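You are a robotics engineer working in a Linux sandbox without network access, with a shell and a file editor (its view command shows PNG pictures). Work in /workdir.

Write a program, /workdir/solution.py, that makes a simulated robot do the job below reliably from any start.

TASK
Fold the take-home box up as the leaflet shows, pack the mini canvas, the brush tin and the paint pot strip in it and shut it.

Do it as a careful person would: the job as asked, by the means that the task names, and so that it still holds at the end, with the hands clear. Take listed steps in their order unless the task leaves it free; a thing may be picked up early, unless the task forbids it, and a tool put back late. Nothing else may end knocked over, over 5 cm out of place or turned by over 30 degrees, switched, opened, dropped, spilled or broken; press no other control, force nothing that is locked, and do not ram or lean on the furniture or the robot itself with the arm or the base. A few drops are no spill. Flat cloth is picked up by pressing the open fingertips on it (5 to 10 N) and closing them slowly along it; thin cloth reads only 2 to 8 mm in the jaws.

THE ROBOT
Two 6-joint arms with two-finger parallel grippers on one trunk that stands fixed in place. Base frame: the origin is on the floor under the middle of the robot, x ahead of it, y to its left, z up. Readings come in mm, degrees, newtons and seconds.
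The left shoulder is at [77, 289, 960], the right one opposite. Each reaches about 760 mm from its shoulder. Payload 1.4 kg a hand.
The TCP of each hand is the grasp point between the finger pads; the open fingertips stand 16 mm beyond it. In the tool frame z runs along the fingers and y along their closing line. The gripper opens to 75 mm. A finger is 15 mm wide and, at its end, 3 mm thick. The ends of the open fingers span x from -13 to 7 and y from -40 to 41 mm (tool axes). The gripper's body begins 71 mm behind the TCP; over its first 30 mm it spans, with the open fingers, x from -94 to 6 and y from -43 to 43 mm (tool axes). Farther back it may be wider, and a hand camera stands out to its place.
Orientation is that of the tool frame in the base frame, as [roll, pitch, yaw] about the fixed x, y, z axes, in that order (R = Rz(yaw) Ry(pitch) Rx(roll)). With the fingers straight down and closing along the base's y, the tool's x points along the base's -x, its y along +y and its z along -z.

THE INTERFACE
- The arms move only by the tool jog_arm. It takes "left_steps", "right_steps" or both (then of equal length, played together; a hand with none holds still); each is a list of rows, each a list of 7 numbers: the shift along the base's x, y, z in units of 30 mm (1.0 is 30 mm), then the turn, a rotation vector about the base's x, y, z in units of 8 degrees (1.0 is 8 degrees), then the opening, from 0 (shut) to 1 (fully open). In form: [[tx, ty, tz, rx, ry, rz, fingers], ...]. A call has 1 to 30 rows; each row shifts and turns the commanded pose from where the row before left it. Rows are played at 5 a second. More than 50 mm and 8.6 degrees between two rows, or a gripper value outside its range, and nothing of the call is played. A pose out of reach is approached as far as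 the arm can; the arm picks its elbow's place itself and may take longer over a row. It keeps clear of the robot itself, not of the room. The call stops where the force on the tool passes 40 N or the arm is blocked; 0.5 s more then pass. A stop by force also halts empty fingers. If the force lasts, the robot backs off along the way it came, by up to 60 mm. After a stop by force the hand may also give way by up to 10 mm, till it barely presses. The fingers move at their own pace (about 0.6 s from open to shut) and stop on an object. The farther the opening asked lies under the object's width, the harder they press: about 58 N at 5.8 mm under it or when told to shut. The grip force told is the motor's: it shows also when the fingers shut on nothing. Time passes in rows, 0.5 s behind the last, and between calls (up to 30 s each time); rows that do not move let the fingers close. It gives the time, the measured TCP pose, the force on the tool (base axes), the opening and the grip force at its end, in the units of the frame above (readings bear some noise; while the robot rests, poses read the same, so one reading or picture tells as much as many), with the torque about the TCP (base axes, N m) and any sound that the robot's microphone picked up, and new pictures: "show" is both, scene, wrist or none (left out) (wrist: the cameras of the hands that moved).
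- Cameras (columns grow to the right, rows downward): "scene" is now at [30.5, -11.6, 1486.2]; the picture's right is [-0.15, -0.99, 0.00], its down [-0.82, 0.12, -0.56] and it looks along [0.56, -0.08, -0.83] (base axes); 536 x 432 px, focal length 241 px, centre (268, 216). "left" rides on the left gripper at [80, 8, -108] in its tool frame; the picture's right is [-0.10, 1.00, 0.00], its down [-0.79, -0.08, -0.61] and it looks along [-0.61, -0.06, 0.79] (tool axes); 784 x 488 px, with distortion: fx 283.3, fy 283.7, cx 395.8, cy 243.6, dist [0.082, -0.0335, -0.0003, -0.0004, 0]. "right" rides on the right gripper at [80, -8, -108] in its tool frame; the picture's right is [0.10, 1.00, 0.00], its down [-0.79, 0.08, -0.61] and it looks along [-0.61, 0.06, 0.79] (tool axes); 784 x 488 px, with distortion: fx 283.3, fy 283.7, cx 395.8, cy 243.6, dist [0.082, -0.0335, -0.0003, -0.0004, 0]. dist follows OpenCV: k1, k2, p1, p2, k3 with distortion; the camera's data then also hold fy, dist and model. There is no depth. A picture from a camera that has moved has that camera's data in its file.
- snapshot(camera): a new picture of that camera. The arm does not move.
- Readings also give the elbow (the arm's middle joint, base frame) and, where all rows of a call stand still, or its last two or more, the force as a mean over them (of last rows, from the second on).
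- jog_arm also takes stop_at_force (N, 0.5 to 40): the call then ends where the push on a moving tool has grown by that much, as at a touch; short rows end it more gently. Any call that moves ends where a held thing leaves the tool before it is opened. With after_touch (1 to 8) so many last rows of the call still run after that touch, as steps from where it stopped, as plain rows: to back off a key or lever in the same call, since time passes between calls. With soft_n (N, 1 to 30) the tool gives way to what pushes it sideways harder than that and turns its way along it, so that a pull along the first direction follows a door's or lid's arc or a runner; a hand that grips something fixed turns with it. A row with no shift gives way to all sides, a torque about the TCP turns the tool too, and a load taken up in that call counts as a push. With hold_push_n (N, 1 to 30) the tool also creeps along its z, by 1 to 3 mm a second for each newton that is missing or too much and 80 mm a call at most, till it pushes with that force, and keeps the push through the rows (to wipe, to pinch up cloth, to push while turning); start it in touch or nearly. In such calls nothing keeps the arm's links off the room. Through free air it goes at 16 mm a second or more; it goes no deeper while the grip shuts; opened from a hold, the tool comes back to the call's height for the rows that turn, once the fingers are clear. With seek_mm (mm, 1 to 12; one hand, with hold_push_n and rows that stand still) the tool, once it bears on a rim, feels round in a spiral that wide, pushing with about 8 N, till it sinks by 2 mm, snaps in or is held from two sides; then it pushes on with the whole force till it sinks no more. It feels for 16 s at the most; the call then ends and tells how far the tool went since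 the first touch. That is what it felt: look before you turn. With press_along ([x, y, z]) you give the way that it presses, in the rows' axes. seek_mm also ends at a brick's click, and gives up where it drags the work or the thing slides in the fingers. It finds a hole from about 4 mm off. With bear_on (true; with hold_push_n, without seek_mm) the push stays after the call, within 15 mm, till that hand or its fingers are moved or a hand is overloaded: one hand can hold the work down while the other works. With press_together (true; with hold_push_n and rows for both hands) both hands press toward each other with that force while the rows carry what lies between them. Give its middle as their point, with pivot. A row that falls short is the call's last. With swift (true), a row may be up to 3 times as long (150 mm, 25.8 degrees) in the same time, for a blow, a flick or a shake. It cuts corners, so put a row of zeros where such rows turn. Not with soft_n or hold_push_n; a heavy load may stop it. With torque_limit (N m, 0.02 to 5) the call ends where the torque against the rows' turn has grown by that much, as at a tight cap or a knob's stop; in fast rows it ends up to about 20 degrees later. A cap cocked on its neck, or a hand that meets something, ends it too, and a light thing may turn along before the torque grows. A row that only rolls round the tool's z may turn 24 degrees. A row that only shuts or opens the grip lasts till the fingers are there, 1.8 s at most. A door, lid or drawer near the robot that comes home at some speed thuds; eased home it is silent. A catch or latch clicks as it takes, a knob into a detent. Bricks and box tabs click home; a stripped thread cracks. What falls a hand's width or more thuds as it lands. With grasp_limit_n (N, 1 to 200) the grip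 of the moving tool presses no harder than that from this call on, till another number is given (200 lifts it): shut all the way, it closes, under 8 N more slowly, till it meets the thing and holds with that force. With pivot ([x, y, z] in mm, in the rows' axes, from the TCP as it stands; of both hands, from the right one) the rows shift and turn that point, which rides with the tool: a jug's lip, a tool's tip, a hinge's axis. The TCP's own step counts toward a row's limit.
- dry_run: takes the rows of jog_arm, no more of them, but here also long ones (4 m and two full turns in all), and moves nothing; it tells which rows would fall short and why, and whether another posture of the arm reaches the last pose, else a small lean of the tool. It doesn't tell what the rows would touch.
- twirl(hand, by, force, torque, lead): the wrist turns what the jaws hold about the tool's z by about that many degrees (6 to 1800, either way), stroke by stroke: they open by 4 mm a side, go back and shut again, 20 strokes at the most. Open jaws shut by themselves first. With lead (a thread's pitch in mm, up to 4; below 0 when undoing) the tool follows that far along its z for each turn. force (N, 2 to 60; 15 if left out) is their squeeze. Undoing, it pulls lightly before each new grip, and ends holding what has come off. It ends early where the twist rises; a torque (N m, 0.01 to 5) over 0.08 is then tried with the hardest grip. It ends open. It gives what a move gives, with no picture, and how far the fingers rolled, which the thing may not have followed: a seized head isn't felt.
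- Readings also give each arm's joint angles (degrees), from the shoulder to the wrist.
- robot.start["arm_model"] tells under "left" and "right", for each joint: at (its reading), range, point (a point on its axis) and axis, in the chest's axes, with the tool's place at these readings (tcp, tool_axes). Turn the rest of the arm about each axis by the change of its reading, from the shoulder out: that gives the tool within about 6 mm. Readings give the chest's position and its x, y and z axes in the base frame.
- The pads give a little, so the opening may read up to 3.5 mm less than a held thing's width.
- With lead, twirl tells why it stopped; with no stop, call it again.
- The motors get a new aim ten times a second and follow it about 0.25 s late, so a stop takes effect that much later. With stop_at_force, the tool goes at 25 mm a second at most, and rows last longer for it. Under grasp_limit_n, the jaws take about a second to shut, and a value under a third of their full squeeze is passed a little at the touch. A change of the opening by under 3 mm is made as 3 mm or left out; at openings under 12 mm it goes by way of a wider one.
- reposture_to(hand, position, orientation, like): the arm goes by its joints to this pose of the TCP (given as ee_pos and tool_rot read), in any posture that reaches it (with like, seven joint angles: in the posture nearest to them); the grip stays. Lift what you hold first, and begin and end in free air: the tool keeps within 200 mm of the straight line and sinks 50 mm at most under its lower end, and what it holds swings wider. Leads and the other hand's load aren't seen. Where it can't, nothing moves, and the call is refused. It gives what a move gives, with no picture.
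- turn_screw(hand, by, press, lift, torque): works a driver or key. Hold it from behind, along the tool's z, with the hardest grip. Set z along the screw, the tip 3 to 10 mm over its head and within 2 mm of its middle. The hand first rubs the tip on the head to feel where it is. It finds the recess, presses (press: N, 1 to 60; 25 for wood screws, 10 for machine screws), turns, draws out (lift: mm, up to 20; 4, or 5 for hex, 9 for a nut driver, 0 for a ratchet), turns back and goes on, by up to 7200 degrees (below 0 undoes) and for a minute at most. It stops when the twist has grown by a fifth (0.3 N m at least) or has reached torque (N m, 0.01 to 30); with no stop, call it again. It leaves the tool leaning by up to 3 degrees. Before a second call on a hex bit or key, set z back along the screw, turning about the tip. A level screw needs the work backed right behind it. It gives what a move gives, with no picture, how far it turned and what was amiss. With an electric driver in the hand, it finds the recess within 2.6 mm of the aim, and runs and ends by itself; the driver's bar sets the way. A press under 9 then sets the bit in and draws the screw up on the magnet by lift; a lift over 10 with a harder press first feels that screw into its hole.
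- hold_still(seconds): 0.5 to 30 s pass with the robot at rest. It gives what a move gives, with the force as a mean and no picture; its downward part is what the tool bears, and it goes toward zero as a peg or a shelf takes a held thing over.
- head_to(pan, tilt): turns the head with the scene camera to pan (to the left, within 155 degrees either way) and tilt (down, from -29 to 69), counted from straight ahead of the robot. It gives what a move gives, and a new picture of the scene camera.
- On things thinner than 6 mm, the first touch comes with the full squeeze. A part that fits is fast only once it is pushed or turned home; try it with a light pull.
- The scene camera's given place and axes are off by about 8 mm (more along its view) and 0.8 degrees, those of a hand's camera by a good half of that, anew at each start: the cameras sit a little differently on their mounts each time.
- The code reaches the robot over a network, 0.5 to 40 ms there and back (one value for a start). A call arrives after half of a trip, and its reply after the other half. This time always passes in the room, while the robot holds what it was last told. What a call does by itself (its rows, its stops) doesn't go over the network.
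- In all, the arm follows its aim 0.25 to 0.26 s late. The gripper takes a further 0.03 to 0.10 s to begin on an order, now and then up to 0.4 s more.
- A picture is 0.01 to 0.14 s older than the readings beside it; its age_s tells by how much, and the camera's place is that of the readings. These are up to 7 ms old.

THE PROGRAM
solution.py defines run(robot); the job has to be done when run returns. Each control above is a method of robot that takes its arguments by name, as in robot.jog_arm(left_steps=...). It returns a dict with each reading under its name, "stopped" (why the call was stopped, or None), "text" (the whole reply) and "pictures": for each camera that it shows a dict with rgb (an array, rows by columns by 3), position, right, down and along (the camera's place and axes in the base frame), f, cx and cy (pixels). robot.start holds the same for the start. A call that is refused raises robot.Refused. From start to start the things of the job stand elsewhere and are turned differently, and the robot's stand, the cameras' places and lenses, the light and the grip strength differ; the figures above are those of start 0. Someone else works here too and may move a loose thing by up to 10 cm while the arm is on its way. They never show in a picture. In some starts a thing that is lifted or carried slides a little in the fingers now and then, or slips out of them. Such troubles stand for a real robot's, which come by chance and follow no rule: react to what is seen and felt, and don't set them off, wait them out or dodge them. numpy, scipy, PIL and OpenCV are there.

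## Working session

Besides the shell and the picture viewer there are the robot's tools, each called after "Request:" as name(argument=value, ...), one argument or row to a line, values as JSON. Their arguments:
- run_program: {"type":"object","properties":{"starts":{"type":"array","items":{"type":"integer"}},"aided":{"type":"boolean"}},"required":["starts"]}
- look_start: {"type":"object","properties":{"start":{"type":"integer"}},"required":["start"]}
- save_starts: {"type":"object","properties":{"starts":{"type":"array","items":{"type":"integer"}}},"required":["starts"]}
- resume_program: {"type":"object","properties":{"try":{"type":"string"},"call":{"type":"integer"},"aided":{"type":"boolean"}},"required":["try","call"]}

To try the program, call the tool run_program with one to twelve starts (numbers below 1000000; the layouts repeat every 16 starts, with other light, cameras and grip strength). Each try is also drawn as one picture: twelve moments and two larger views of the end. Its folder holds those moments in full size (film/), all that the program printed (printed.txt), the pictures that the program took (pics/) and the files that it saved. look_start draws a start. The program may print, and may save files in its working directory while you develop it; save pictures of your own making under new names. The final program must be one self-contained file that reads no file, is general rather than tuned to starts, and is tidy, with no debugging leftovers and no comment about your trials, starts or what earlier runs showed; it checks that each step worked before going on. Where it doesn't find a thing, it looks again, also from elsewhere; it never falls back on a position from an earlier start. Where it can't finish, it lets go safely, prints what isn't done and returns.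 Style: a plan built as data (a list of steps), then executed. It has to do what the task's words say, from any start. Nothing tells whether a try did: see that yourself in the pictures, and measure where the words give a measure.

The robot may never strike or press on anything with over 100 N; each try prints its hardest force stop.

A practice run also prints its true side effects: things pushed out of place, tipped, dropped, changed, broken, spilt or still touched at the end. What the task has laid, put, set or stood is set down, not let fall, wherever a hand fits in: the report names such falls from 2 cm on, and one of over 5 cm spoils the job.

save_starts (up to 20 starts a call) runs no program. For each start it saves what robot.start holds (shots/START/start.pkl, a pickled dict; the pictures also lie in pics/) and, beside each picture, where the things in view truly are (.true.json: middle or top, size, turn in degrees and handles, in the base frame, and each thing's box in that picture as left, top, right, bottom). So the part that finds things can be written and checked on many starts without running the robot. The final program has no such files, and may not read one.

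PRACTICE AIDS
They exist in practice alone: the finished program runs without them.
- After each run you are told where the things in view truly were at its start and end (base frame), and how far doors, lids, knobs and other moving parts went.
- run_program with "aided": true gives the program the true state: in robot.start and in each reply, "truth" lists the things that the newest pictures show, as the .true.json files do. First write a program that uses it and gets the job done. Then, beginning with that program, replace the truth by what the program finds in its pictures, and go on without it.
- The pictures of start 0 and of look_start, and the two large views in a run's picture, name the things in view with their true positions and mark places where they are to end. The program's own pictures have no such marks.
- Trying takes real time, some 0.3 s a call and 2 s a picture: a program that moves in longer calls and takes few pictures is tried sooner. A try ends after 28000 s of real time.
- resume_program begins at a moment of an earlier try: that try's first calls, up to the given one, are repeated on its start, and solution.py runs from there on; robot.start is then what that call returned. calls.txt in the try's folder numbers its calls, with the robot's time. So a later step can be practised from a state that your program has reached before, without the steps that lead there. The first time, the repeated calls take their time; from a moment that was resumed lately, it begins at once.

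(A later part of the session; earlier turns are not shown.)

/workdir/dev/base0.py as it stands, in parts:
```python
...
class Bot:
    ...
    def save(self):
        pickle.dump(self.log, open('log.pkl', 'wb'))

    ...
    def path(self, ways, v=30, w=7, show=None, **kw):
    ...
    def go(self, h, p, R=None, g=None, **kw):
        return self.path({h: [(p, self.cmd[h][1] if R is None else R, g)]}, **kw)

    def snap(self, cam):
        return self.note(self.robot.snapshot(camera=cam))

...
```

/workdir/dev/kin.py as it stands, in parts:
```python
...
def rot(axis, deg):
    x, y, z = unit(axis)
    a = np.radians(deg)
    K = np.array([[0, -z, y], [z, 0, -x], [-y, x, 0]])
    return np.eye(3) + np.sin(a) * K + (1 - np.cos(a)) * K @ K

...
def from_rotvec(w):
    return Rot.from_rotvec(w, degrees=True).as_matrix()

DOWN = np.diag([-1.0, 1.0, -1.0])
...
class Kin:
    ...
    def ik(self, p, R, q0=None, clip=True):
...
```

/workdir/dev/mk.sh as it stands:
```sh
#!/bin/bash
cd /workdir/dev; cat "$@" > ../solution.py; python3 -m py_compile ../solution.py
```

View /workdir/pics/a.png

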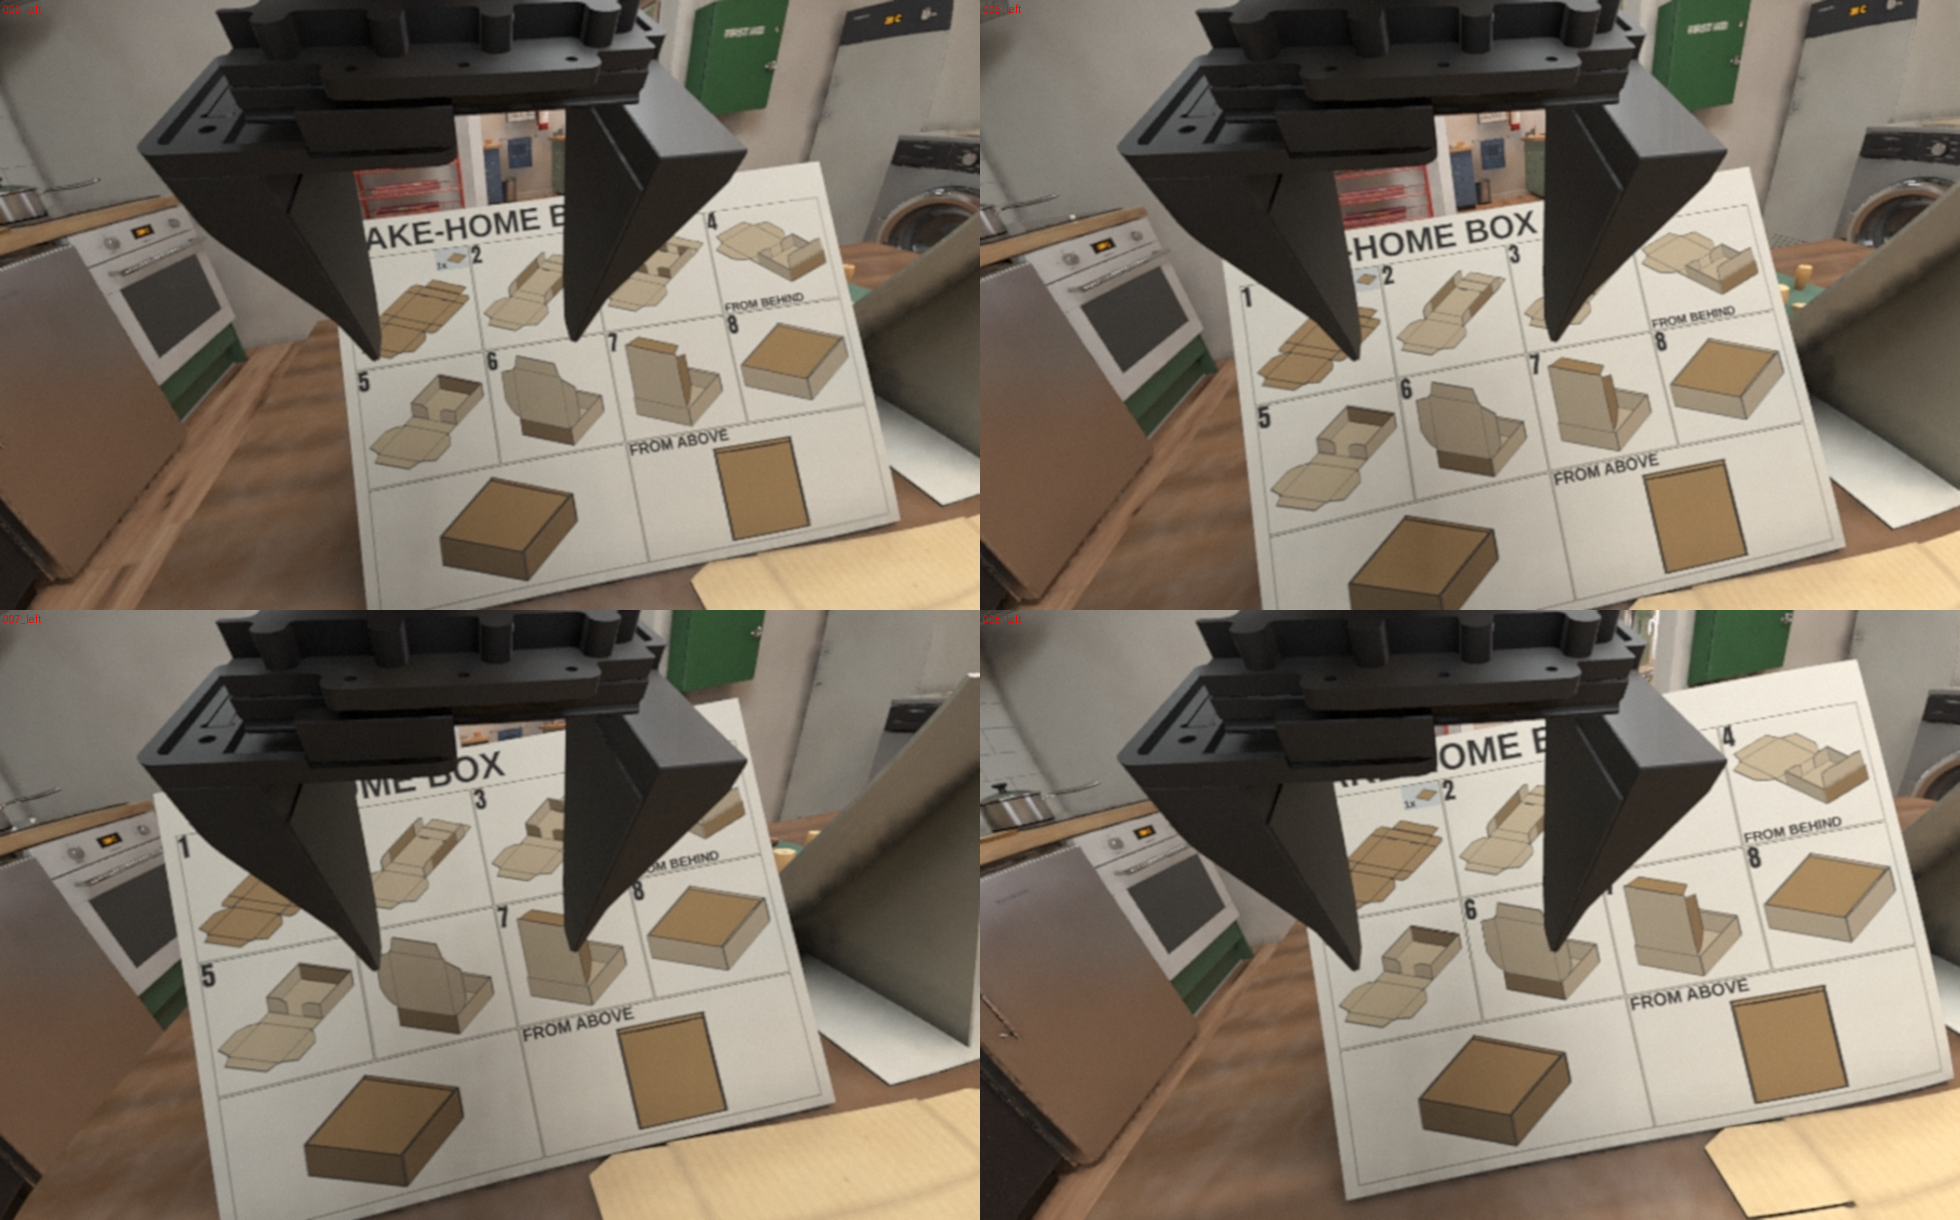

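```bash
cd /workdir/dev; cat > cam.py <<'E'
import cv2

class Cam:
    def __init__(self, pic):
        self.rgb = np.asarray(pic['rgb'])
        self.t = np.array(pic['position'], float)
        u, _, v = np.linalg.svd(np.array([pic['right'], pic['down'], pic['along']], float).T)
        self.R = u @ v
        self.f = np.array([pic['f'], pic.get('fy', pic['f'])], float)
        self.c = np.array([pic['cx'], pic['cy']], float)
        self.k = np.array(pic.get('dist', np.zeros(5)), float)

    def lens(self, p):
        x, y = p[..., 0] / p[..., 2], p[..., 1] / p[..., 2]
        r2 = x * x + y * y
        s = np.minimum(r2, 2.6)
        g = 1 + s * (self.k[0] + s * (self.k[1] + s * self.k[4]))
        u = x * g + 2 * self.k[2] * x * y + self.k[3] * (r2 + 2 * x * x)
        v = y * g + self.k[2] * (r2 + 2 * y * y) + 2 * self.k[3] * x * y
        return np.stack([u, v], -1) * self.f + self.c

    def project(self, P):
        p = (np.asarray(P, float) - self.t) @ self.R
        p[..., 2] = np.maximum(p[..., 2], 1.0)
        return self.lens(p)

    def ray(self, uv):
        uv = np.asarray(uv, float)
        p = np.concatenate([(uv - self.c) / self.f, np.ones(uv.shape[:-1] + (1,))], -1)
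        for _ in range(15):
            p[..., :2] += (uv - self.lens(p)) / self.f
        return p @ self.R.T

    def on_plane(self, uv, z):
        d = self.ray(uv)
        return self.t + d * ((z - self.t[2]) / d[..., 2:3])

    def warp(self, P, img=None):
        uv = self.project(P).astype(np.float32)
        return cv2.remap(self.rgb if img is None else img, uv[..., 0], uv[..., 1], cv2.INTER_LINEAR)
E
cat > t1.py <<'E'
exec(open('kin.py').read()); exec(open('cam.py').read())
import pickle
L=pickle.load(open('../runs/004_start3/log.pkl','rb'))
c=np.array([417,-124,733.]); R=rot(Z,177)
ys,xs=np.meshgrid(np.arange(-230,390,0.8),np.arange(-160,160,0.8)[::1])
P=np.stack([xs,ys,0*xs],-1)@R.T+c
out=[]
for d in L:
    for k,p in d['pictures'].items():
        if d['n'] in (9,10,12,13,14,16,17,18):
            im=Cam(p).warp(P).copy()
            for x in (-86.5,86.5,-140,140): cv2.line(im,(0,int((x+160)/.8)),(800,int((x+160)/.8)),(255,0,0))
            for y in (-91.6,91.6,144.5,-144.5,318): cv2.line(im,(int((y+230)/.8),0),(int((y+230)/.8),800),(255,0,0))
            out.append(im)
W=np.vstack([np.hstack(out[i:i+2]) for i in range(0,8,2)])
cv2.imwrite('../pics/a.png',W[...,::-1])
E
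python3 t1.py
```

```text
(no output)
```

View /workdir/pics/a.png

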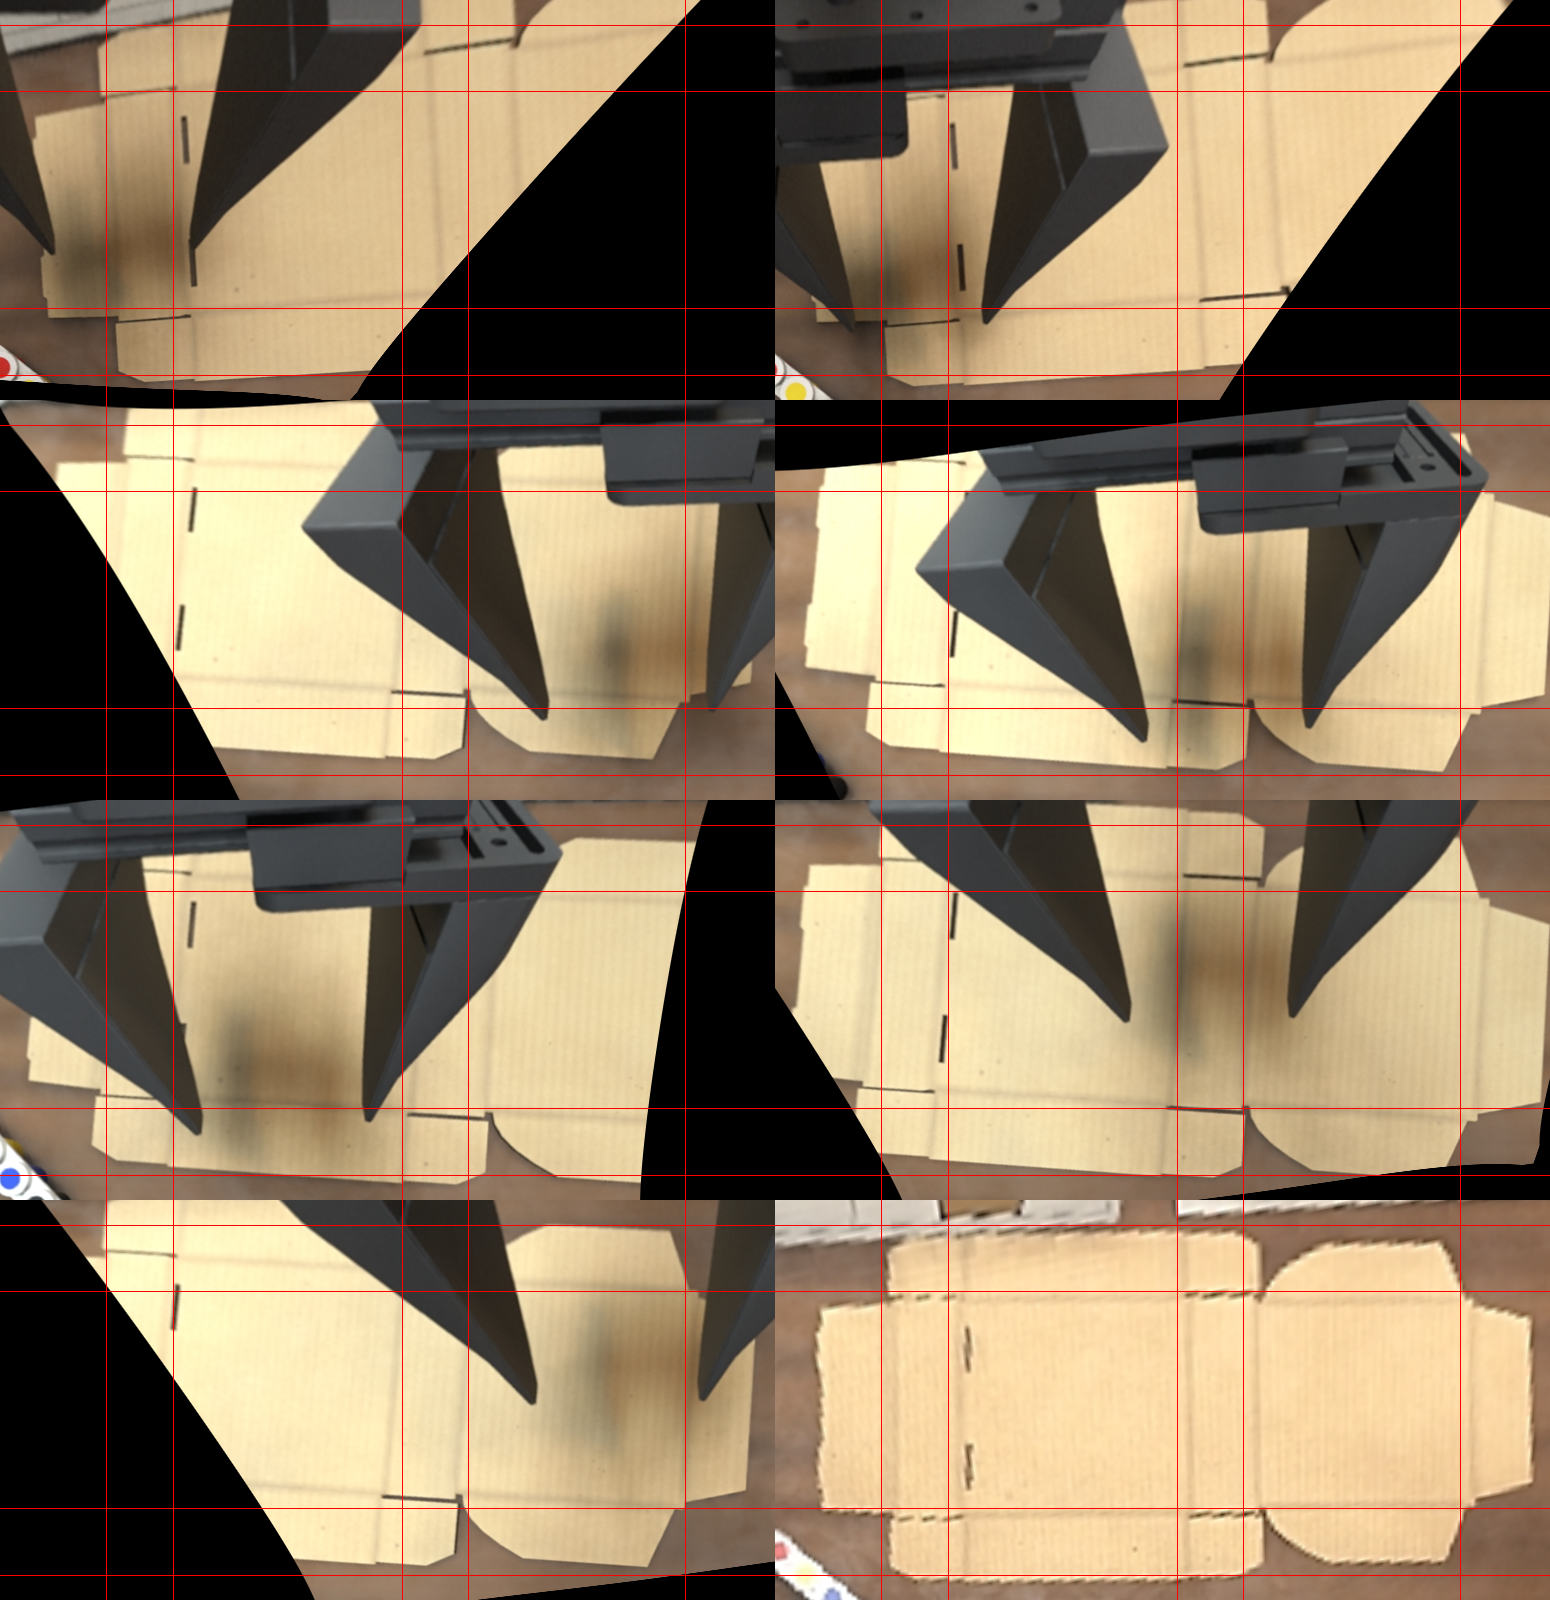

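```bash
cd /workdir/dev; cat > t2.py <<'E'
exec(open('kin.py').read()); exec(open('cam.py').read())
import pickle
from scipy.optimize import least_squares
np.set_printoptions(suppress=True,precision=2,linewidth=200)
L=pickle.load(open('../runs/004_start3/log.pkl','rb'))
c=np.array([417,-124,733.]); R=rot(Z,177)
def W(px,py): # rectified sheet pixel -> world
    return np.array([(py%400)*.8-160,(px%775)*.8-230,0])@R.T+c
# hand-picked: slot ends, slit ends
M=dict(sFa=(-68,-84),sFb=(-32,-84),sNa=(32,-84),sNb=(68,-84),kF=(-88,88),kN=(88,88),kN2=(88,146),kF2=(-88,146),fN=(88,-88),fF=(-88,-88),fN2=(88,-147),fF2=(-88,-147))
obs={9:dict(sFa=(184,117),sFb=(187,162),sNb=(194,286),kF=(425,53),kF2=(516,40),fN=(190,316),fN2=(117,321),fF=(175,88)),
10:dict(sFa=(952,123),sFb=(955,168),sNa=(960,245),sNb=(963,290),kF=(1185,66),kF2=(1270,54),kN=(1200,300),kN2=(1286,292),fN=(958,321),fN2=(886,325)),
12:dict(sFa=(195,488),sFb=(191,531),sNa=(183,605),sNb=(179,650),kN=(392,691),kN2=(466,694),fF=(194,459),fF2=(125,457)),
16:dict(sFa=(955,893),sFb=(952,938),sNa=(945,1016),sNb=(941,1062),kF=(1184,875),kF2=(1262,879),kN=(1167,1108),kN2=(1246,1112),fN=(934,1092),fN2=(858,1089))}
ys,xs=np.meshgrid(np.arange(-220,380,0.4),np.arange(-150,150,0.4))
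P=np.stack([xs,ys,0*xs],-1)@R.T+c
out=[]
for d in L:
    if d['n'] in obs:
        cam=Cam(list(d['pictures'].values())[0])
        o=obs[d['n']]
        uv=cam.project(np.array([W(*o[k]) for k in o])); Pm=np.array([list(M[k])+[0] for k in o])@R.T+c
        R0,t0=cam.R.copy(),cam.t.copy()
        def f(x):
            cam.R=from_rotvec(x[:3])@R0; cam.t=t0+x[3:]
            return (cam.project(Pm)-uv).ravel()
        s=least_squares(f,np.zeros(6)); f(s.x); print(d['n'],s.x,np.std(s.fun))
        im=cam.warp(P).copy()
        for x in range(-150,150,50): cv2.line(im,(0,int((x+150)/.4)),(1600,int((x+150)/.4)),(255,0,0))
        for y in range(-200,380,50): cv2.line(im,(int((y+220)/.4),0),(int((y+220)/.4),800),(255,0,0))
        if d['n'] in (10,16): out.append(im)
cv2.imwrite('../pics/a.png',np.vstack(out)[...,::-1])
E
python3 t2.py
```

```text
9 [ 4.41 -0.09 -3.16  7.63 -1.65 -0.1 ] 1.379897137292008
10 [ 3.65 -0.64 -3.1   8.07 -3.6  -1.37] 1.184901875049067
12 [-0.33 -1.48  3.65 -8.91 -5.98 -0.94] 1.1343016987472982
16 [  0.71  -1.32   3.62  -4.33  -2.77 -16.6 ] 1.6997158867192679
```

View /workdir/pics/a.png

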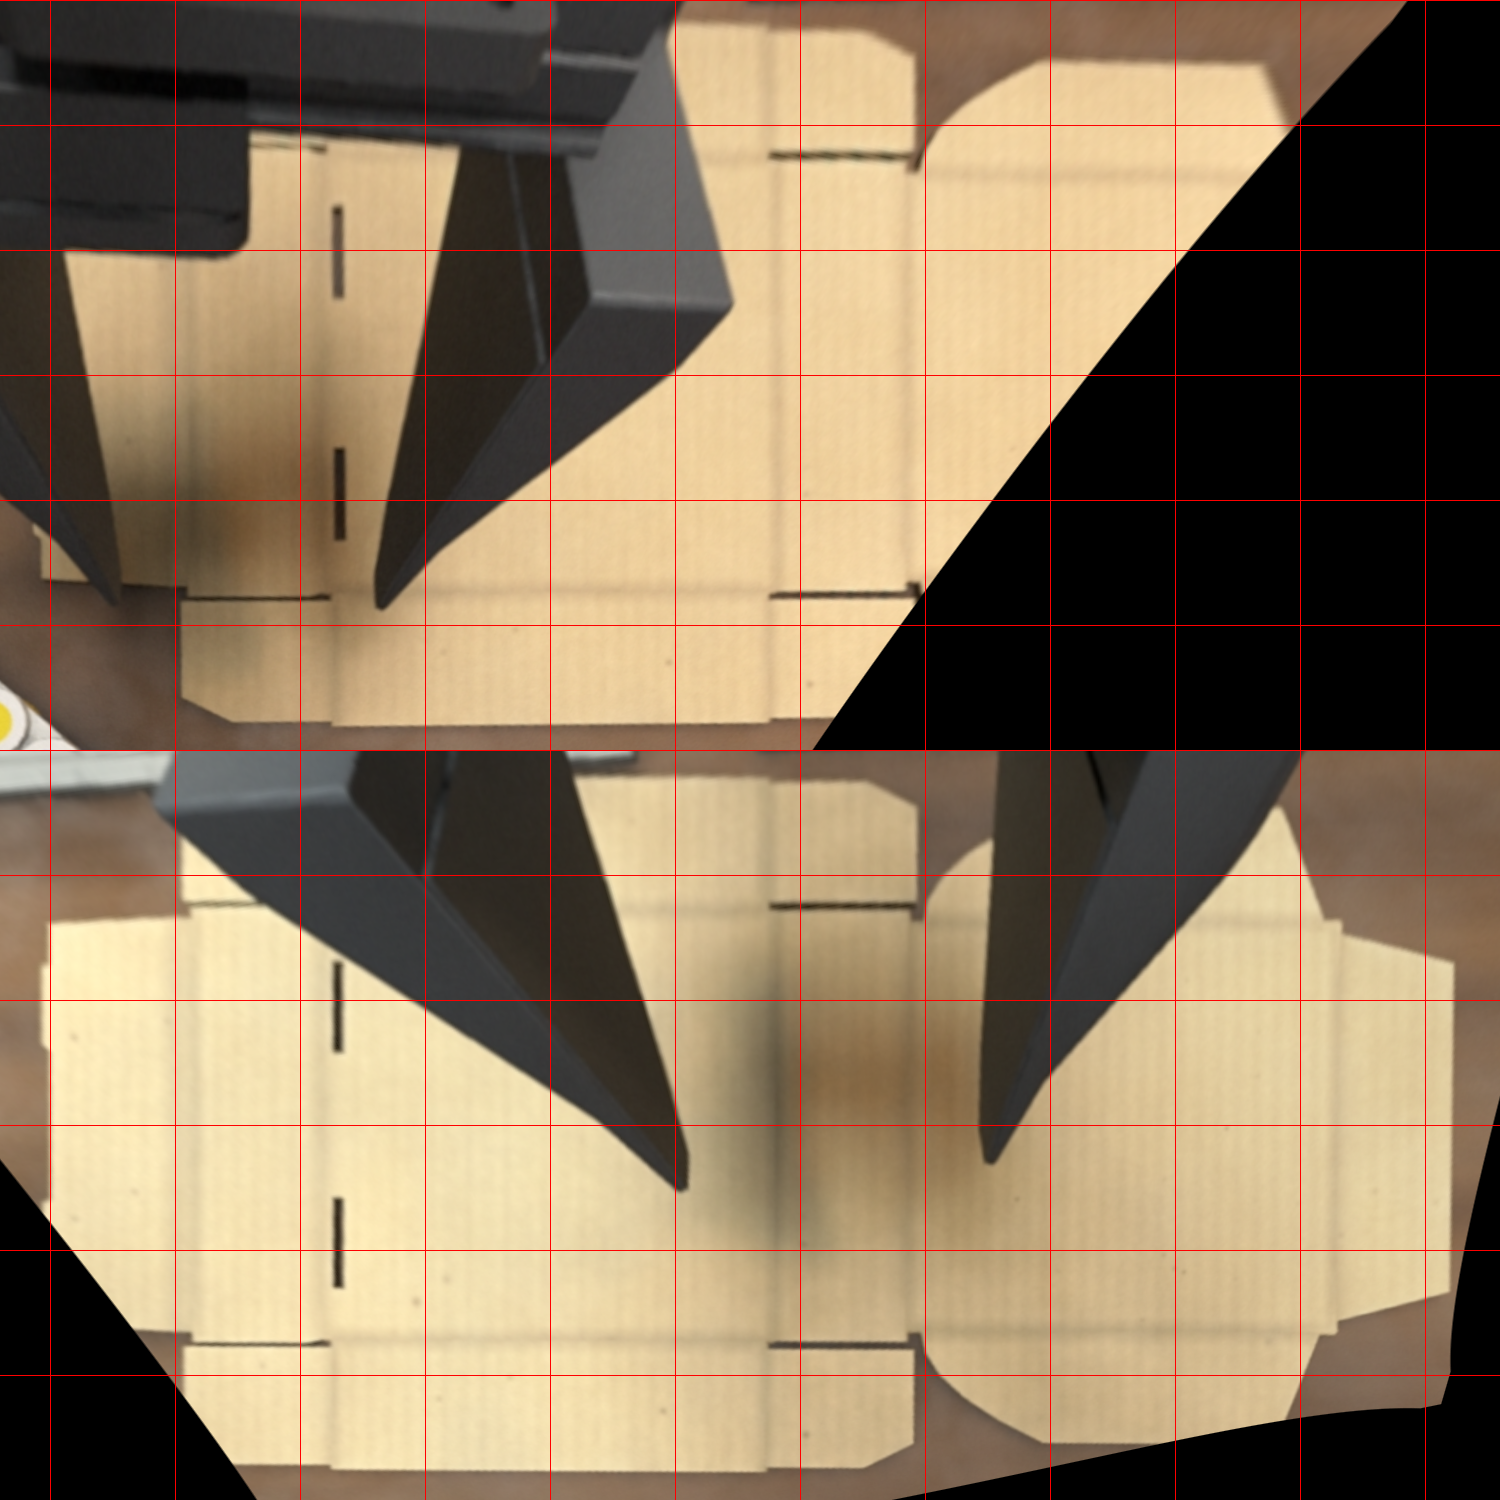

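```bash
cd /workdir/dev; cat > model.py <<'E'
TABLE = 730.0
CARD = 2.8

def mirrored(half):
    return half + [(-x, y) for x, y in half[::-1]]

def make_panels():
    """name: (parent, hinge point, hinge axis, outline in the flat blank)."""
    p = {
        'base': (None, (0, 0), (0, 0), mirrored([(86.4, -91.6), (86.4, 91.6)])),
        'front': ('base', (0, -91.6), (-1, 0), mirrored([(87.4, -144.6), (87.4, -91.6)])),
        'top': ('front', (0, -144.6), (-1, 0), mirrored([(83.3, -151.4), (83.3, -144.6)])),
        'inner': ('top', (0, -151.4), (-1, 0), mirrored([(30.8, -200.6), (31.5, -203.4), (63.8, -203.4), (64.5, -200.6), (81, -200.6), (83.3, -151.4)])),
        'back': ('base', (0, 91.6), (1, 0), mirrored([(87, 91.6), (87, 144.4)])),
        'lid': ('back', (0, 144.4), (1, 0), mirrored([(82.5, 144.4), (82.5, 316)])),
        'flap': ('lid', (0, 316), (1, 0), mirrored([(76.5, 316), (66, 361)])),
    }
    for n, s in (('N', 1), ('F', -1)):
        def half(points):
            return [(s * x, y) for x, y in points][::s]
        p['side' + n] = ('base', (s * 86.4, 0), (0, -s), half([(86.4, -88), (139.7, -88), (139.7, 88), (86.4, 88)]))
        p['fear' + n] = ('side' + n, (0, -88.2), (-1, 0), half([(89, -147.2), (128.5, -147.2), (138, -126.5), (138, -88), (89, -88)]))
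        p['bear' + n] = ('side' + n, (0, 88.2), (1, 0), half([(89, 88), (138, 88), (138, 126), (128.5, 146.5), (89, 146.5)]))
        p['wing' + n] = ('lid', (s * 82.5, 0), (0, -s), half([(82.5, 147.5), (99.5, 155.5), (113, 172), (126, 197), (126, 287), (82.5, 309)]))
    return p

PANELS = make_panels()

def frames(angles):
    """Where each panel's flat coordinates lie in the box's frame: name -> (R, t)."""
    out = {}
    for name, (parent, point, axis, _) in PANELS.items():
        if parent is None:
            out[name] = (np.eye(3), np.zeros(3))
            continue
        R, t = out[parent]
        Q = rot([*axis, 0], angles.get(name, 0.0))
        h = np.array([*point, CARD / 2])
        out[name] = (R @ Q, R @ (h - Q @ h) + t)
    return out
E
cat > fit0.py <<'E'
from scipy.ndimage import map_coordinates

def inside(poly, pts):
    poly = np.asarray(poly, float)
    a, b = poly, np.roll(poly, -1, 0)
    x, y = pts[:, :1], pts[:, 1:2]
    with np.errstate(divide='ignore', invalid='ignore'):
        hit = ((a[:, 1] > y) != (b[:, 1] > y)) & (x < a[:, 0] + (y - a[:, 1]) * (b[:, 0] - a[:, 0]) / (b[:, 1] - a[:, 1]))
    return hit.sum(1) % 2 == 1

def flat_edges(step=4.0):
    P, N, S = [], [], []
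    for name, (_, _, _, poly) in PANELS.items():
        poly = np.array(poly, float)
        for i, (a, b) in enumerate(zip(poly, np.roll(poly, -1, 0))):
            L = np.linalg.norm(b - a)
            if L < 8: continue
            n = np.array([b[1] - a[1], a[0] - b[0]]) / L
            k = max(1, int((L - 4) / step))
            for s in (np.arange(k) + .5) / k:
                P.append(a + (b - a) * (2 + s * (L - 4)) / L); N.append(n); S.append((name, i))
    P, N = np.array(P), np.array(N)
    free = np.ones(len(P), bool)
    for name, (_, _, _, poly) in PANELS.items():
        for d in (1.0, 4.0):
            free &= ~inside(poly, P + d * N)
    return np.c_[P[free], np.full(free.sum(), CARD)], np.c_[N[free], np.zeros(free.sum())], [s for s, f in zip(S, free) if f]

FLAT_P, FLAT_N, FLAT_S = flat_edges()

def cardness(rgb):
    im = cv2.GaussianBlur(rgb.astype(np.float32), (0, 0), 0.8)
    return im

def match(cam, img, P, N, reach):
    uv = cam.project(P)
    T = np.cross(N, Z)
    t = cam.project(P + T) - uv
    n = np.stack([t[:, 1], -t[:, 0]], 1); n /= np.linalg.norm(n, axis=1, keepdims=True) + 1e-9
    n *= np.sign(np.sum(n * (cam.project(P + N) - uv), 1))[:, None]
    s = np.arange(-reach - 3, reach + 3.1, 0.5)
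    pts = uv[:, None] + n[:, None] * s[None, :, None]
    prof = cv2.remap(img, pts[..., 0].astype(np.float32), pts[..., 1].astype(np.float32), cv2.INTER_LINEAR)
    g = prof[..., 1]
    step = g[:, :-4] - g[:, 4:]
    step = step[:, 4:-4]
    inn, out = prof[:, :-12], prof[:, 12:]
    warm = lambda c: (c[..., 0] - c[..., 2]) / (c[..., 0] + 10)
    ok = (warm(inn) > 0.12) & (warm(out) > 0.12) & (inn[..., 1] > 1.2 * out[..., 1]) & (inn[..., 1] > 0.78 * inn[..., 0])
    sc = np.where(ok, step / (inn[..., 1] + 30), 0)
    i = np.clip(sc.argmax(1), 1, sc.shape[1] - 2); r = np.arange(len(i))
    a, b, c = step[r, i - 1], step[r, i], step[r, i + 1]
    sub = np.clip(0.5 * (a - c) / np.minimum(a - 2 * b + c, -1e-6), -1, 1)
    d = s[6:-6][i] + 0.5 * sub
    H, W = g.shape[0], 0
    good = (sc[r, i] > 0.08) & (uv[:, 0] > 6) & (uv[:, 1] > 6) & (uv[:, 0] < img.shape[1] - 6) & (uv[:, 1] < img.shape[0] - 6) & ((P - cam.t) @ cam.R[:, 2] > 20)
    return uv + n * d[:, None], n, good

def fit_cam(cam, Rb, tb, centre=None, reaches=(40, 30, 20, 12, 8, 5, 3, 3), sig=(5, 10)):
    img = cardness(cam.rgb)
    P, N = FLAT_P @ Rb.T + tb, FLAT_N @ Rb.T
    R0, t0 = cam.R.copy(), cam.t.copy()
    c = t0 if centre is None else centre
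    def setx(x):
        Q = from_rotvec(x[:3]); cam.R = Q @ R0; cam.t = c + Q @ (t0 - c) + x[3:]
    x = np.zeros(6)
    prior = np.diag([1 / sig[0]] * 3 + [1 / sig[1]] * 3)
    for reach in reaches:
        setx(x)
        m, n, good = match(cam, img, P, N, reach)
        m, n, Pg = m[good], n[good], P[good]
        for it in range(4):
            def res(x):
                setx(x); return np.sum((cam.project(Pg) - m) * n, 1)
            r = res(x)
            J = np.stack([(res(x + 0.01 * e) - r) / 0.01 for e in np.eye(6)], 1)
            s = max(0.5, reach / (2 + 2 * it))
            w = 1 / (1 + (r / s) ** 2) / s ** 2 * 0.2
            H = J.T @ (J * w[:, None]) + prior ** 2
            x = x - np.linalg.solve(H, J.T @ (w * r) + prior ** 2 @ x)
    r = res(x)
    return x, r, good, np.linalg.inv(H), m, n

def draw(cam, Rb, tb, angles={}, im=None, col=(255, 0, 0), sc=1):
    im = cam.rgb.copy() if im is None else im
    for name, (R, t) in frames(angles).items():
        poly = np.array(PANELS[name][3], float)
        pts = np.concatenate([np.linspace(a, b, 8) for a, b in zip(poly, np.roll(poly, -1, 0))])
        P = (np.c_[pts, np.full(len(pts), CARD)] @ R.T + t) @ Rb.T + tb
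        uv = (cam.project(P) + .5) * sc - .5
        ok = ((P - cam.t) @ cam.R[:, 2] > 10) & (np.abs(uv).max(1) < 3000)
        for i in range(len(uv) - 1):
            if ok[i] and ok[i + 1]:
                cv2.line(im, tuple(np.round(uv[i] * 16).astype(int)), tuple(np.round(uv[i + 1] * 16).astype(int)), col, 1, cv2.LINE_AA, 4)
    return im
E
cat > load.py <<'E'
import os,glob,pickle,sys
D=os.path.dirname(os.path.abspath('/workdir/dev/x'))
for f in ('kin','cam','model','fit0'): exec(open(f'{D}/{f}.py').read())
np.set_printoptions(suppress=True,precision=2,linewidth=200)
def rundir(n): return glob.glob(f'/workdir/runs/{n:03d}_*')[0]
def log(n): return pickle.load(open(rundir(n)+'/log.pkl','rb'))
def tile(ims,cols,out='/workdir/pics/a.png'):
    h=max(i.shape[0] for i in ims);w=max(i.shape[1] for i in ims)
    W=np.zeros((h*((len(ims)+cols-1)//cols),w*cols,3),np.uint8)
    for i,im in enumerate(ims): W[(i//cols)*h:(i//cols)*h+im.shape[0],(i%cols)*w:(i%cols)*w+im.shape[1]]=im
    cv2.imwrite(out,W[...,::-1])
E
cat > t3.py <<'E'
exec(open('load.py').read())
L=log(4)
tb=np.array([417,-124,730.]); Rb=rot(Z,177)
ims=[]
for d in L:
    if d['n']>=9:
      for k,p in d['pictures'].items():
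        cam=Cam(p); c=np.array(d[k+'_ee_pos']) if k!='scene' else None
        x,r,good,C,m,n=fit_cam(cam,Rb,tb,c)
        print(d['n'],k,x,good.sum(),np.median(np.abs(r)).round(2),np.sqrt(np.diag(C)))
        ims.append(draw(cam,Rb,tb)[::-1,::-1])
tile([cv2.resize(i,None,fx=.7,fy=.7,interpolation=cv2.INTER_AREA) for i in ims],3)
E
python3 t3.py
```

```text
9 left [ 3.72 -0.91 -3.52  6.95  2.8  -5.27] 183 0.23 [0.07 0.28 0.06 0.3  0.26 0.82]
10 left [ 8.28 -7.07 -2.58  2.73 -5.24  1.37] 125 0.73 [0.15 0.42 0.08 0.23 0.61 1.76]
12 right [  0.46  -2.67   4.02  -2.99   1.61 -13.48] 140 0.42 [0.15 0.25 0.06 0.43 0.41 0.53]
13 right [  1.28  -0.97   4.29  -2.22  -0.97 -14.92] 224 0.2 [0.04 0.1  0.04 0.18 0.27 0.22]
14 right [  6.54  -7.71   5.28  -9.45 -18.56 -21.74] 156 0.96 [0.12 0.14 0.08 0.21 0.5  0.58]
15 right [  0.99  -1.86   4.06  -3.2    0.52 -15.27] 183 0.6 [0.1  0.12 0.09 0.27 0.4  0.22]
16 right [  0.8   -1.11   4.01  -2.11   0.98 -15.21] 253 0.38 [0.04 0.12 0.03 0.25 0.2  0.15]
17 right [  1.38  -0.69   3.87   0.67  -0.54 -14.81] 194 0.49 [0.09 0.14 0.05 0.35 0.25 0.23]
18 scene [ 0.5  -0.85 -0.29 -3.12  3.69 -9.57] 361 0.18 [0.29 0.28 0.15 3.35 4.66 3.26]
```

View /workdir/pics/a.png

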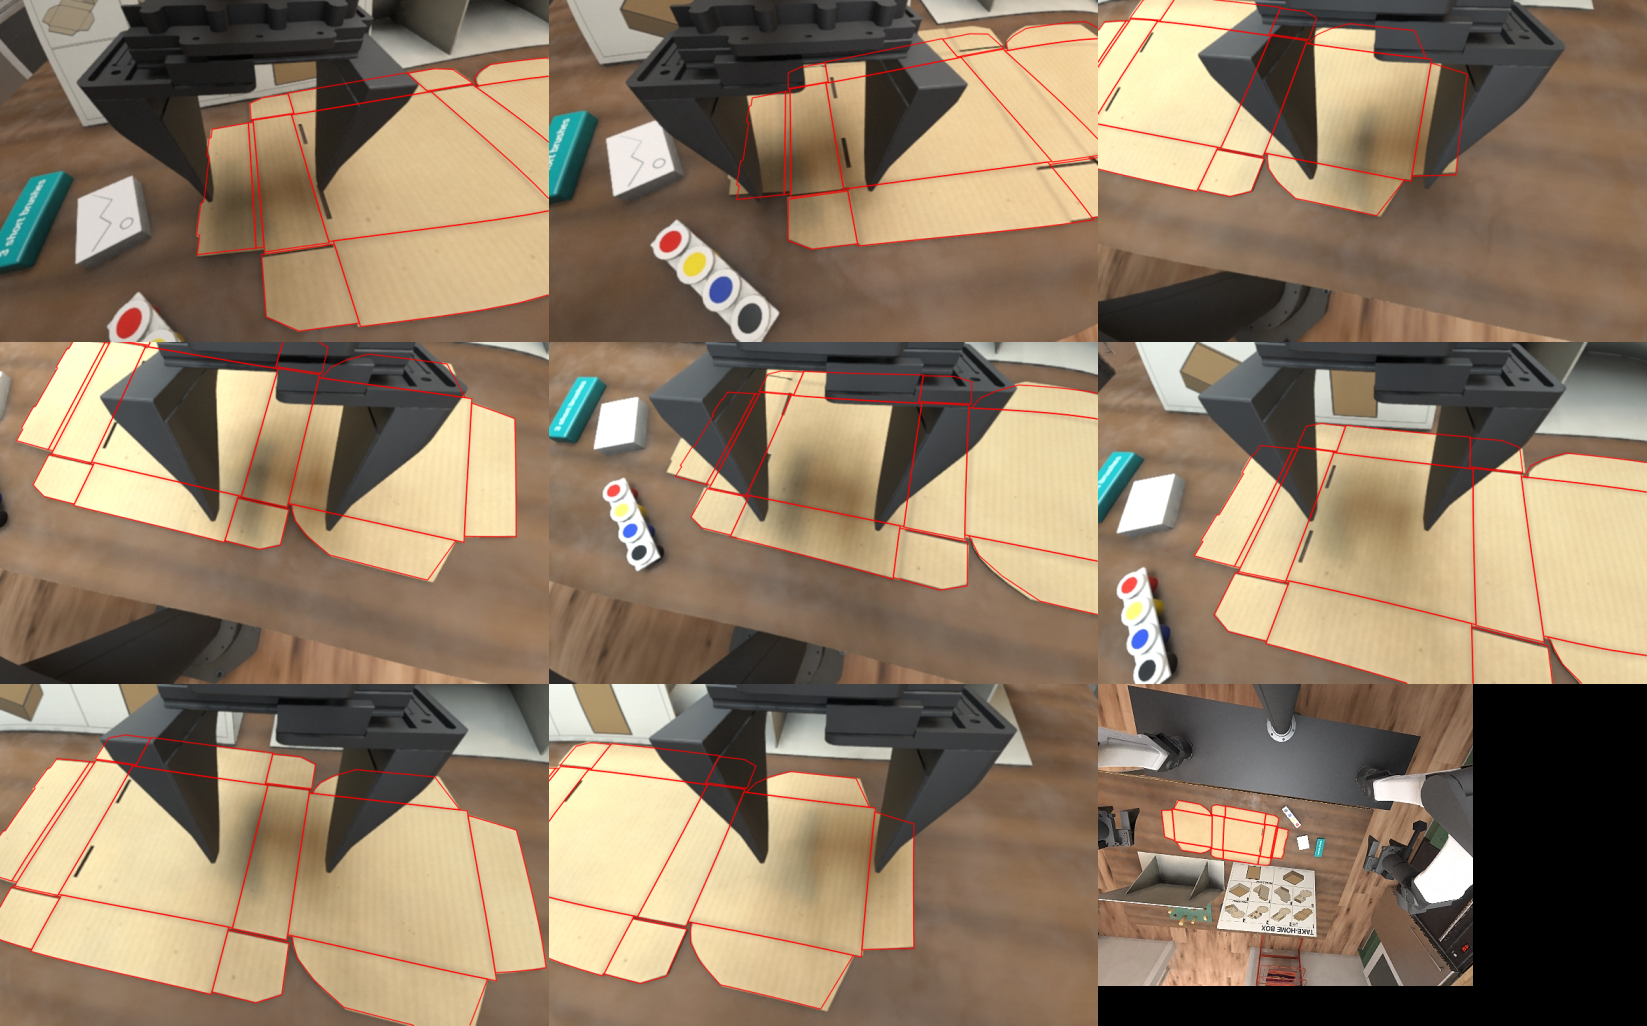

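```bash
cd /workdir/dev; cat > e2.py <<'E'
def run(robot):
    b = Bot(robot)
    pit = lambda a, az=0, roll=0: rot(Z, az) @ rot(Y, -a) @ DOWN @ rot(Z, roll)
    try:
        b.path({'right': [([330, -250, 900], pit(10), None)], 'left': [([330, 200, 900], pit(10), None)]})
        # look at the right hand from the left camera
        b.go('left', [330, 90, 850], rot(Z, -90) @ pit(45))
        for R, g in [(pit(0), 1), (pit(0), 0), (pit(0, 90), 0), (pit(0, 90), 1), (pit(0, 45), 1)]:
            b.go('right', [350, -60, 830], R, g)
            b.go('right', [350, -60, 830], R, g, show='wrist')
            b.snap('left')
        b.go('left', [250, 350, 900], pit(0))
        rng = np.random.default_rng(1)
        for h, other in (('right', 0), ('left', 1)):
            if other:
                b.go('right', [250, -450, 900], pit(10))
            n = 0
            while n < 22:
                p = np.array([rng.uniform(280, 480), rng.uniform(-330, -20) if h == 'right' else rng.uniform(-200, 100), rng.uniform(800, 860)])
                az = np.degrees(np.arctan2(p[1] - (300 if other else -300), p[0] - 60))
                R = pit(rng.uniform(-15, 35), az + rng.uniform(-30, 30), rng.uniform(-70, 70))
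                K = b.kin[h]
                q, e = K.ik(p, R, b.q(h))
                if e > 1 or np.min(np.minimum(q - K.range[:, 0], K.range[:, 1] - q)) < 10: continue
                n += 1
                b.go(h, p, R, 1.0 if n % 2 else 0.0)
                b.go(h, p, R, show='wrist')
    finally:
        b.save()
E
./mk.sh kin.py base0.py e2.py
```

```text
(no output)
```

Request:
run_program(
  starts=[3],
)

```text
start 3: the program ran to its end; ended at 159 s after 107 calls; force stops 0; side effects: fig leaflet was pushed out of place; picture: runs/005_start3/film.png
truly, at the start (base frame, mm): take-home box middle [417.0, -124.0, 731.0], turned 177.0 degrees; mini canvas middle [399.0, 162.0, 738.0], turned -160.0 degrees; take-home box inside top [417.0, -126.0, 733.0], turned 177.0 degrees; brush tin middle [417.0, 246.0, 738.0], turned 3.0 degrees; paint pot strip middle [281.0, 88.0, 739.0], turned -134.0 degrees; take-home box inner wall middle [427.0, 54.0, 731.0], turned to -0.0 degrees (shut 90.0, open 0.0); take-home box right side middle [304.0, -118.0, 731.0], turned to 0.0 degrees (shut 90.0, open 0.0); take-home box wall top middle [425.0, 24.0, 731.0], turned to -0.0 degrees (shut 90.0, open 0.0); take-home box right front ear middle [311.0, 0.0, 731.0], turned to -0.0 degrees (shut 90.0, open 0.0); take-home box front wall middle [423.0, -6.0, 731.0], turned to -0.0 degrees (shut 90.0, open 0.0); take-home box right back ear middle [298.0, -235.0, 731.0], turned to 0.0 degrees (shut 90.0, open 0.0); take-home box back wall middle [411.0, -242.0, 731.0], turned to -0.0 degrees (shut 90.0, open 0.0); take-home box left front ear middle [536.0, -12.0, 731.0], turned to -0.0 degrees (shut 90.0, open 0.0); take-home box left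 side middle [530.0, -130.0, 731.0], turned to 0.0 degrees (shut 90.0, open 0.0); box leaflet middle [657.0, 44.0, 863.0], turned -90.0 degrees; take-home box right lid wing middle [302.0, -353.0, 731.0], turned to 0.0 degrees (shut 90.0, open 0.0)
truly, at the end (base frame, mm): take-home box middle [417.0, -124.0, 731.0], turned 177.0 degrees; mini canvas middle [399.0, 162.0, 738.0], turned -160.0 degrees; take-home box inside top [417.0, -126.0, 733.0], turned 177.0 degrees; brush tin middle [417.0, 246.0, 738.0], turned 3.0 degrees; paint pot strip middle [281.0, 88.0, 739.0], turned -134.0 degrees; take-home box front wall middle [423.0, -6.0, 731.0], turned to -0.0 degrees (shut 90.0, open 0.0); take-home box right side middle [304.0, -118.0, 731.0], turned to 0.0 degrees (shut 90.0, open 0.0); take-home box left side middle [530.0, -130.0, 731.0], turned to 0.0 degrees (shut 90.0, open 0.0); take-home box wall top middle [425.0, 24.0, 731.0], turned to -0.0 degrees (shut 90.0, open 0.0); take-home box back wall middle [411.0, -242.0, 731.0], turned to -0.0 degrees (shut 90.0, open 0.0); take-home box right front ear middle [311.0, 0.0, 731.0], turned to -0.0 degrees (shut 90.0, open 0.0); take-home box left front ear middle [536.0, -12.0, 731.0], turned to -0.0 degrees (shut 90.0, open 0.0); take-home box inner wall middle [427.0, 54.0, 731.0], turned to -0.0 degrees (shut 90.0, open 0.0); take-home box right back ear middle [298.0, -235.0, 731.0], turned to 0.0 degrees (shut 90.0, open 0.0); take-home box right lid wing middle [302.0, -353.0, 731.0], turned to 0.0 degrees (shut 90.0, open 0.0); take-home box left back ear middle [524.0, -247.0, 731.0], turned to 0.0 degrees (shut 90.0, open 0.0)
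truly, parts that move: take-home box inner wall turns from 90 (shut) to 0 (open) degrees: -0 at the start, -0 to -0 on the way, -0 at the end; take-home box right side turns from 90 (shut) to 0 (open) degrees: 0 at the start, 0 to 0 on the way, 0 at the end; take-home box wall top turns from 90 (shut) to 0 (open) degrees: -0 at the start, -0 to -0 on the way, -0 at the end; take-home box right front ear turns from 90 (shut) to 0 (open) degrees: -0 at the start, -0 to -0 on the way, -0 at the end; take-home box front wall turns from 90 (shut) to 0 (open) degrees: -0 at the start, -0 to -0 on the way, -0 at the end; take-home box right back ear turns from 90 (shut) to 0 (open) degrees: 0 at the start, 0 to 0 on the way, 0 at the end; take-home box back wall turns from 90 (shut) to 0 (open) degrees: -0 at the start, -0 to -0 on the way, -0 at the end; take-home box left front ear turns from 90 (shut) to 0 (open) degrees: -0 at the start, -0 to -0 on the way, -0 at the end
   ! 5 None ['taken']
   ! 8 None ['taken']
   ! 11 None ['taken']
   ! 14 None ['taken']
   ! 17 None ['taken']
   ! 51 None ['the right forearm leant on something, up to 4 N']
```

```bash
cd /workdir; ls runs; ls runs/005*/pics/*.png | head -16 | tr '\n' ' '
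```

```text
002_start1
003_start3
004_start3
005_start3
runs/005_start3/pics/000_left.png runs/005_start3/pics/000_right.png runs/005_start3/pics/000_scene.png runs/005_start3/pics/005_right.png runs/005_start3/pics/006_left.png runs/005_start3/pics/008_right.png runs/005_start3/pics/009_left.png runs/005_start3/pics/012_right.png runs/005_start3/pics/013_left.png runs/005_start3/pics/015_right.png runs/005_start3/pics/016_left.png runs/005_start3/pics/018_right.png runs/005_start3/pics/020_left.png runs/005_start3/pics/024_right.png runs/005_start3/pics/026_right.png runs/005_start3/pics/029_right.png 
```

```bash
cd /workdir/dev; cat > t4.py <<'E'
exec(open('load.py').read())
L=log(5)
ims=[]
for d in L:
    if d['n'] in (5,8,11,14):
        cam=Cam(d['pictures']['left']); u=cam.project(np.array([d['right_ee_pos']])+[0,0,35])[0].astype(int)
        im=cam.rgb[max(0,u[1]-90):u[1]+90,u[0]-110:u[0]+110]
        ims.append(cv2.resize(((im/255.)**.6*255).astype(np.uint8),None,fx=3,fy=3,interpolation=cv2.INTER_CUBIC)[::-1,::-1])
for d in L:
    if d['n'] in (4,7):
        im=d['pictures']['right']['rgb'][170:350,290:510]
        ims.append(cv2.resize(((im/255.)**.6*255).astype(np.uint8),None,fx=3,fy=3,interpolation=cv2.INTER_CUBIC)[::-1,::-1])
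tile(ims,3)
E
python3 t4.py
```

```text
Traceback (most recent call last):
  File "/workdir/dev/t4.py", line 6, in <module>
    cam=Cam(d['pictures']['left']); u=cam.project(np.array([d['right_ee_pos']])+[0,0,35])[0].astype(int)
                                                            ~^^^^^^^^^^^^^^^^
KeyError: 'right_ee_pos'
```

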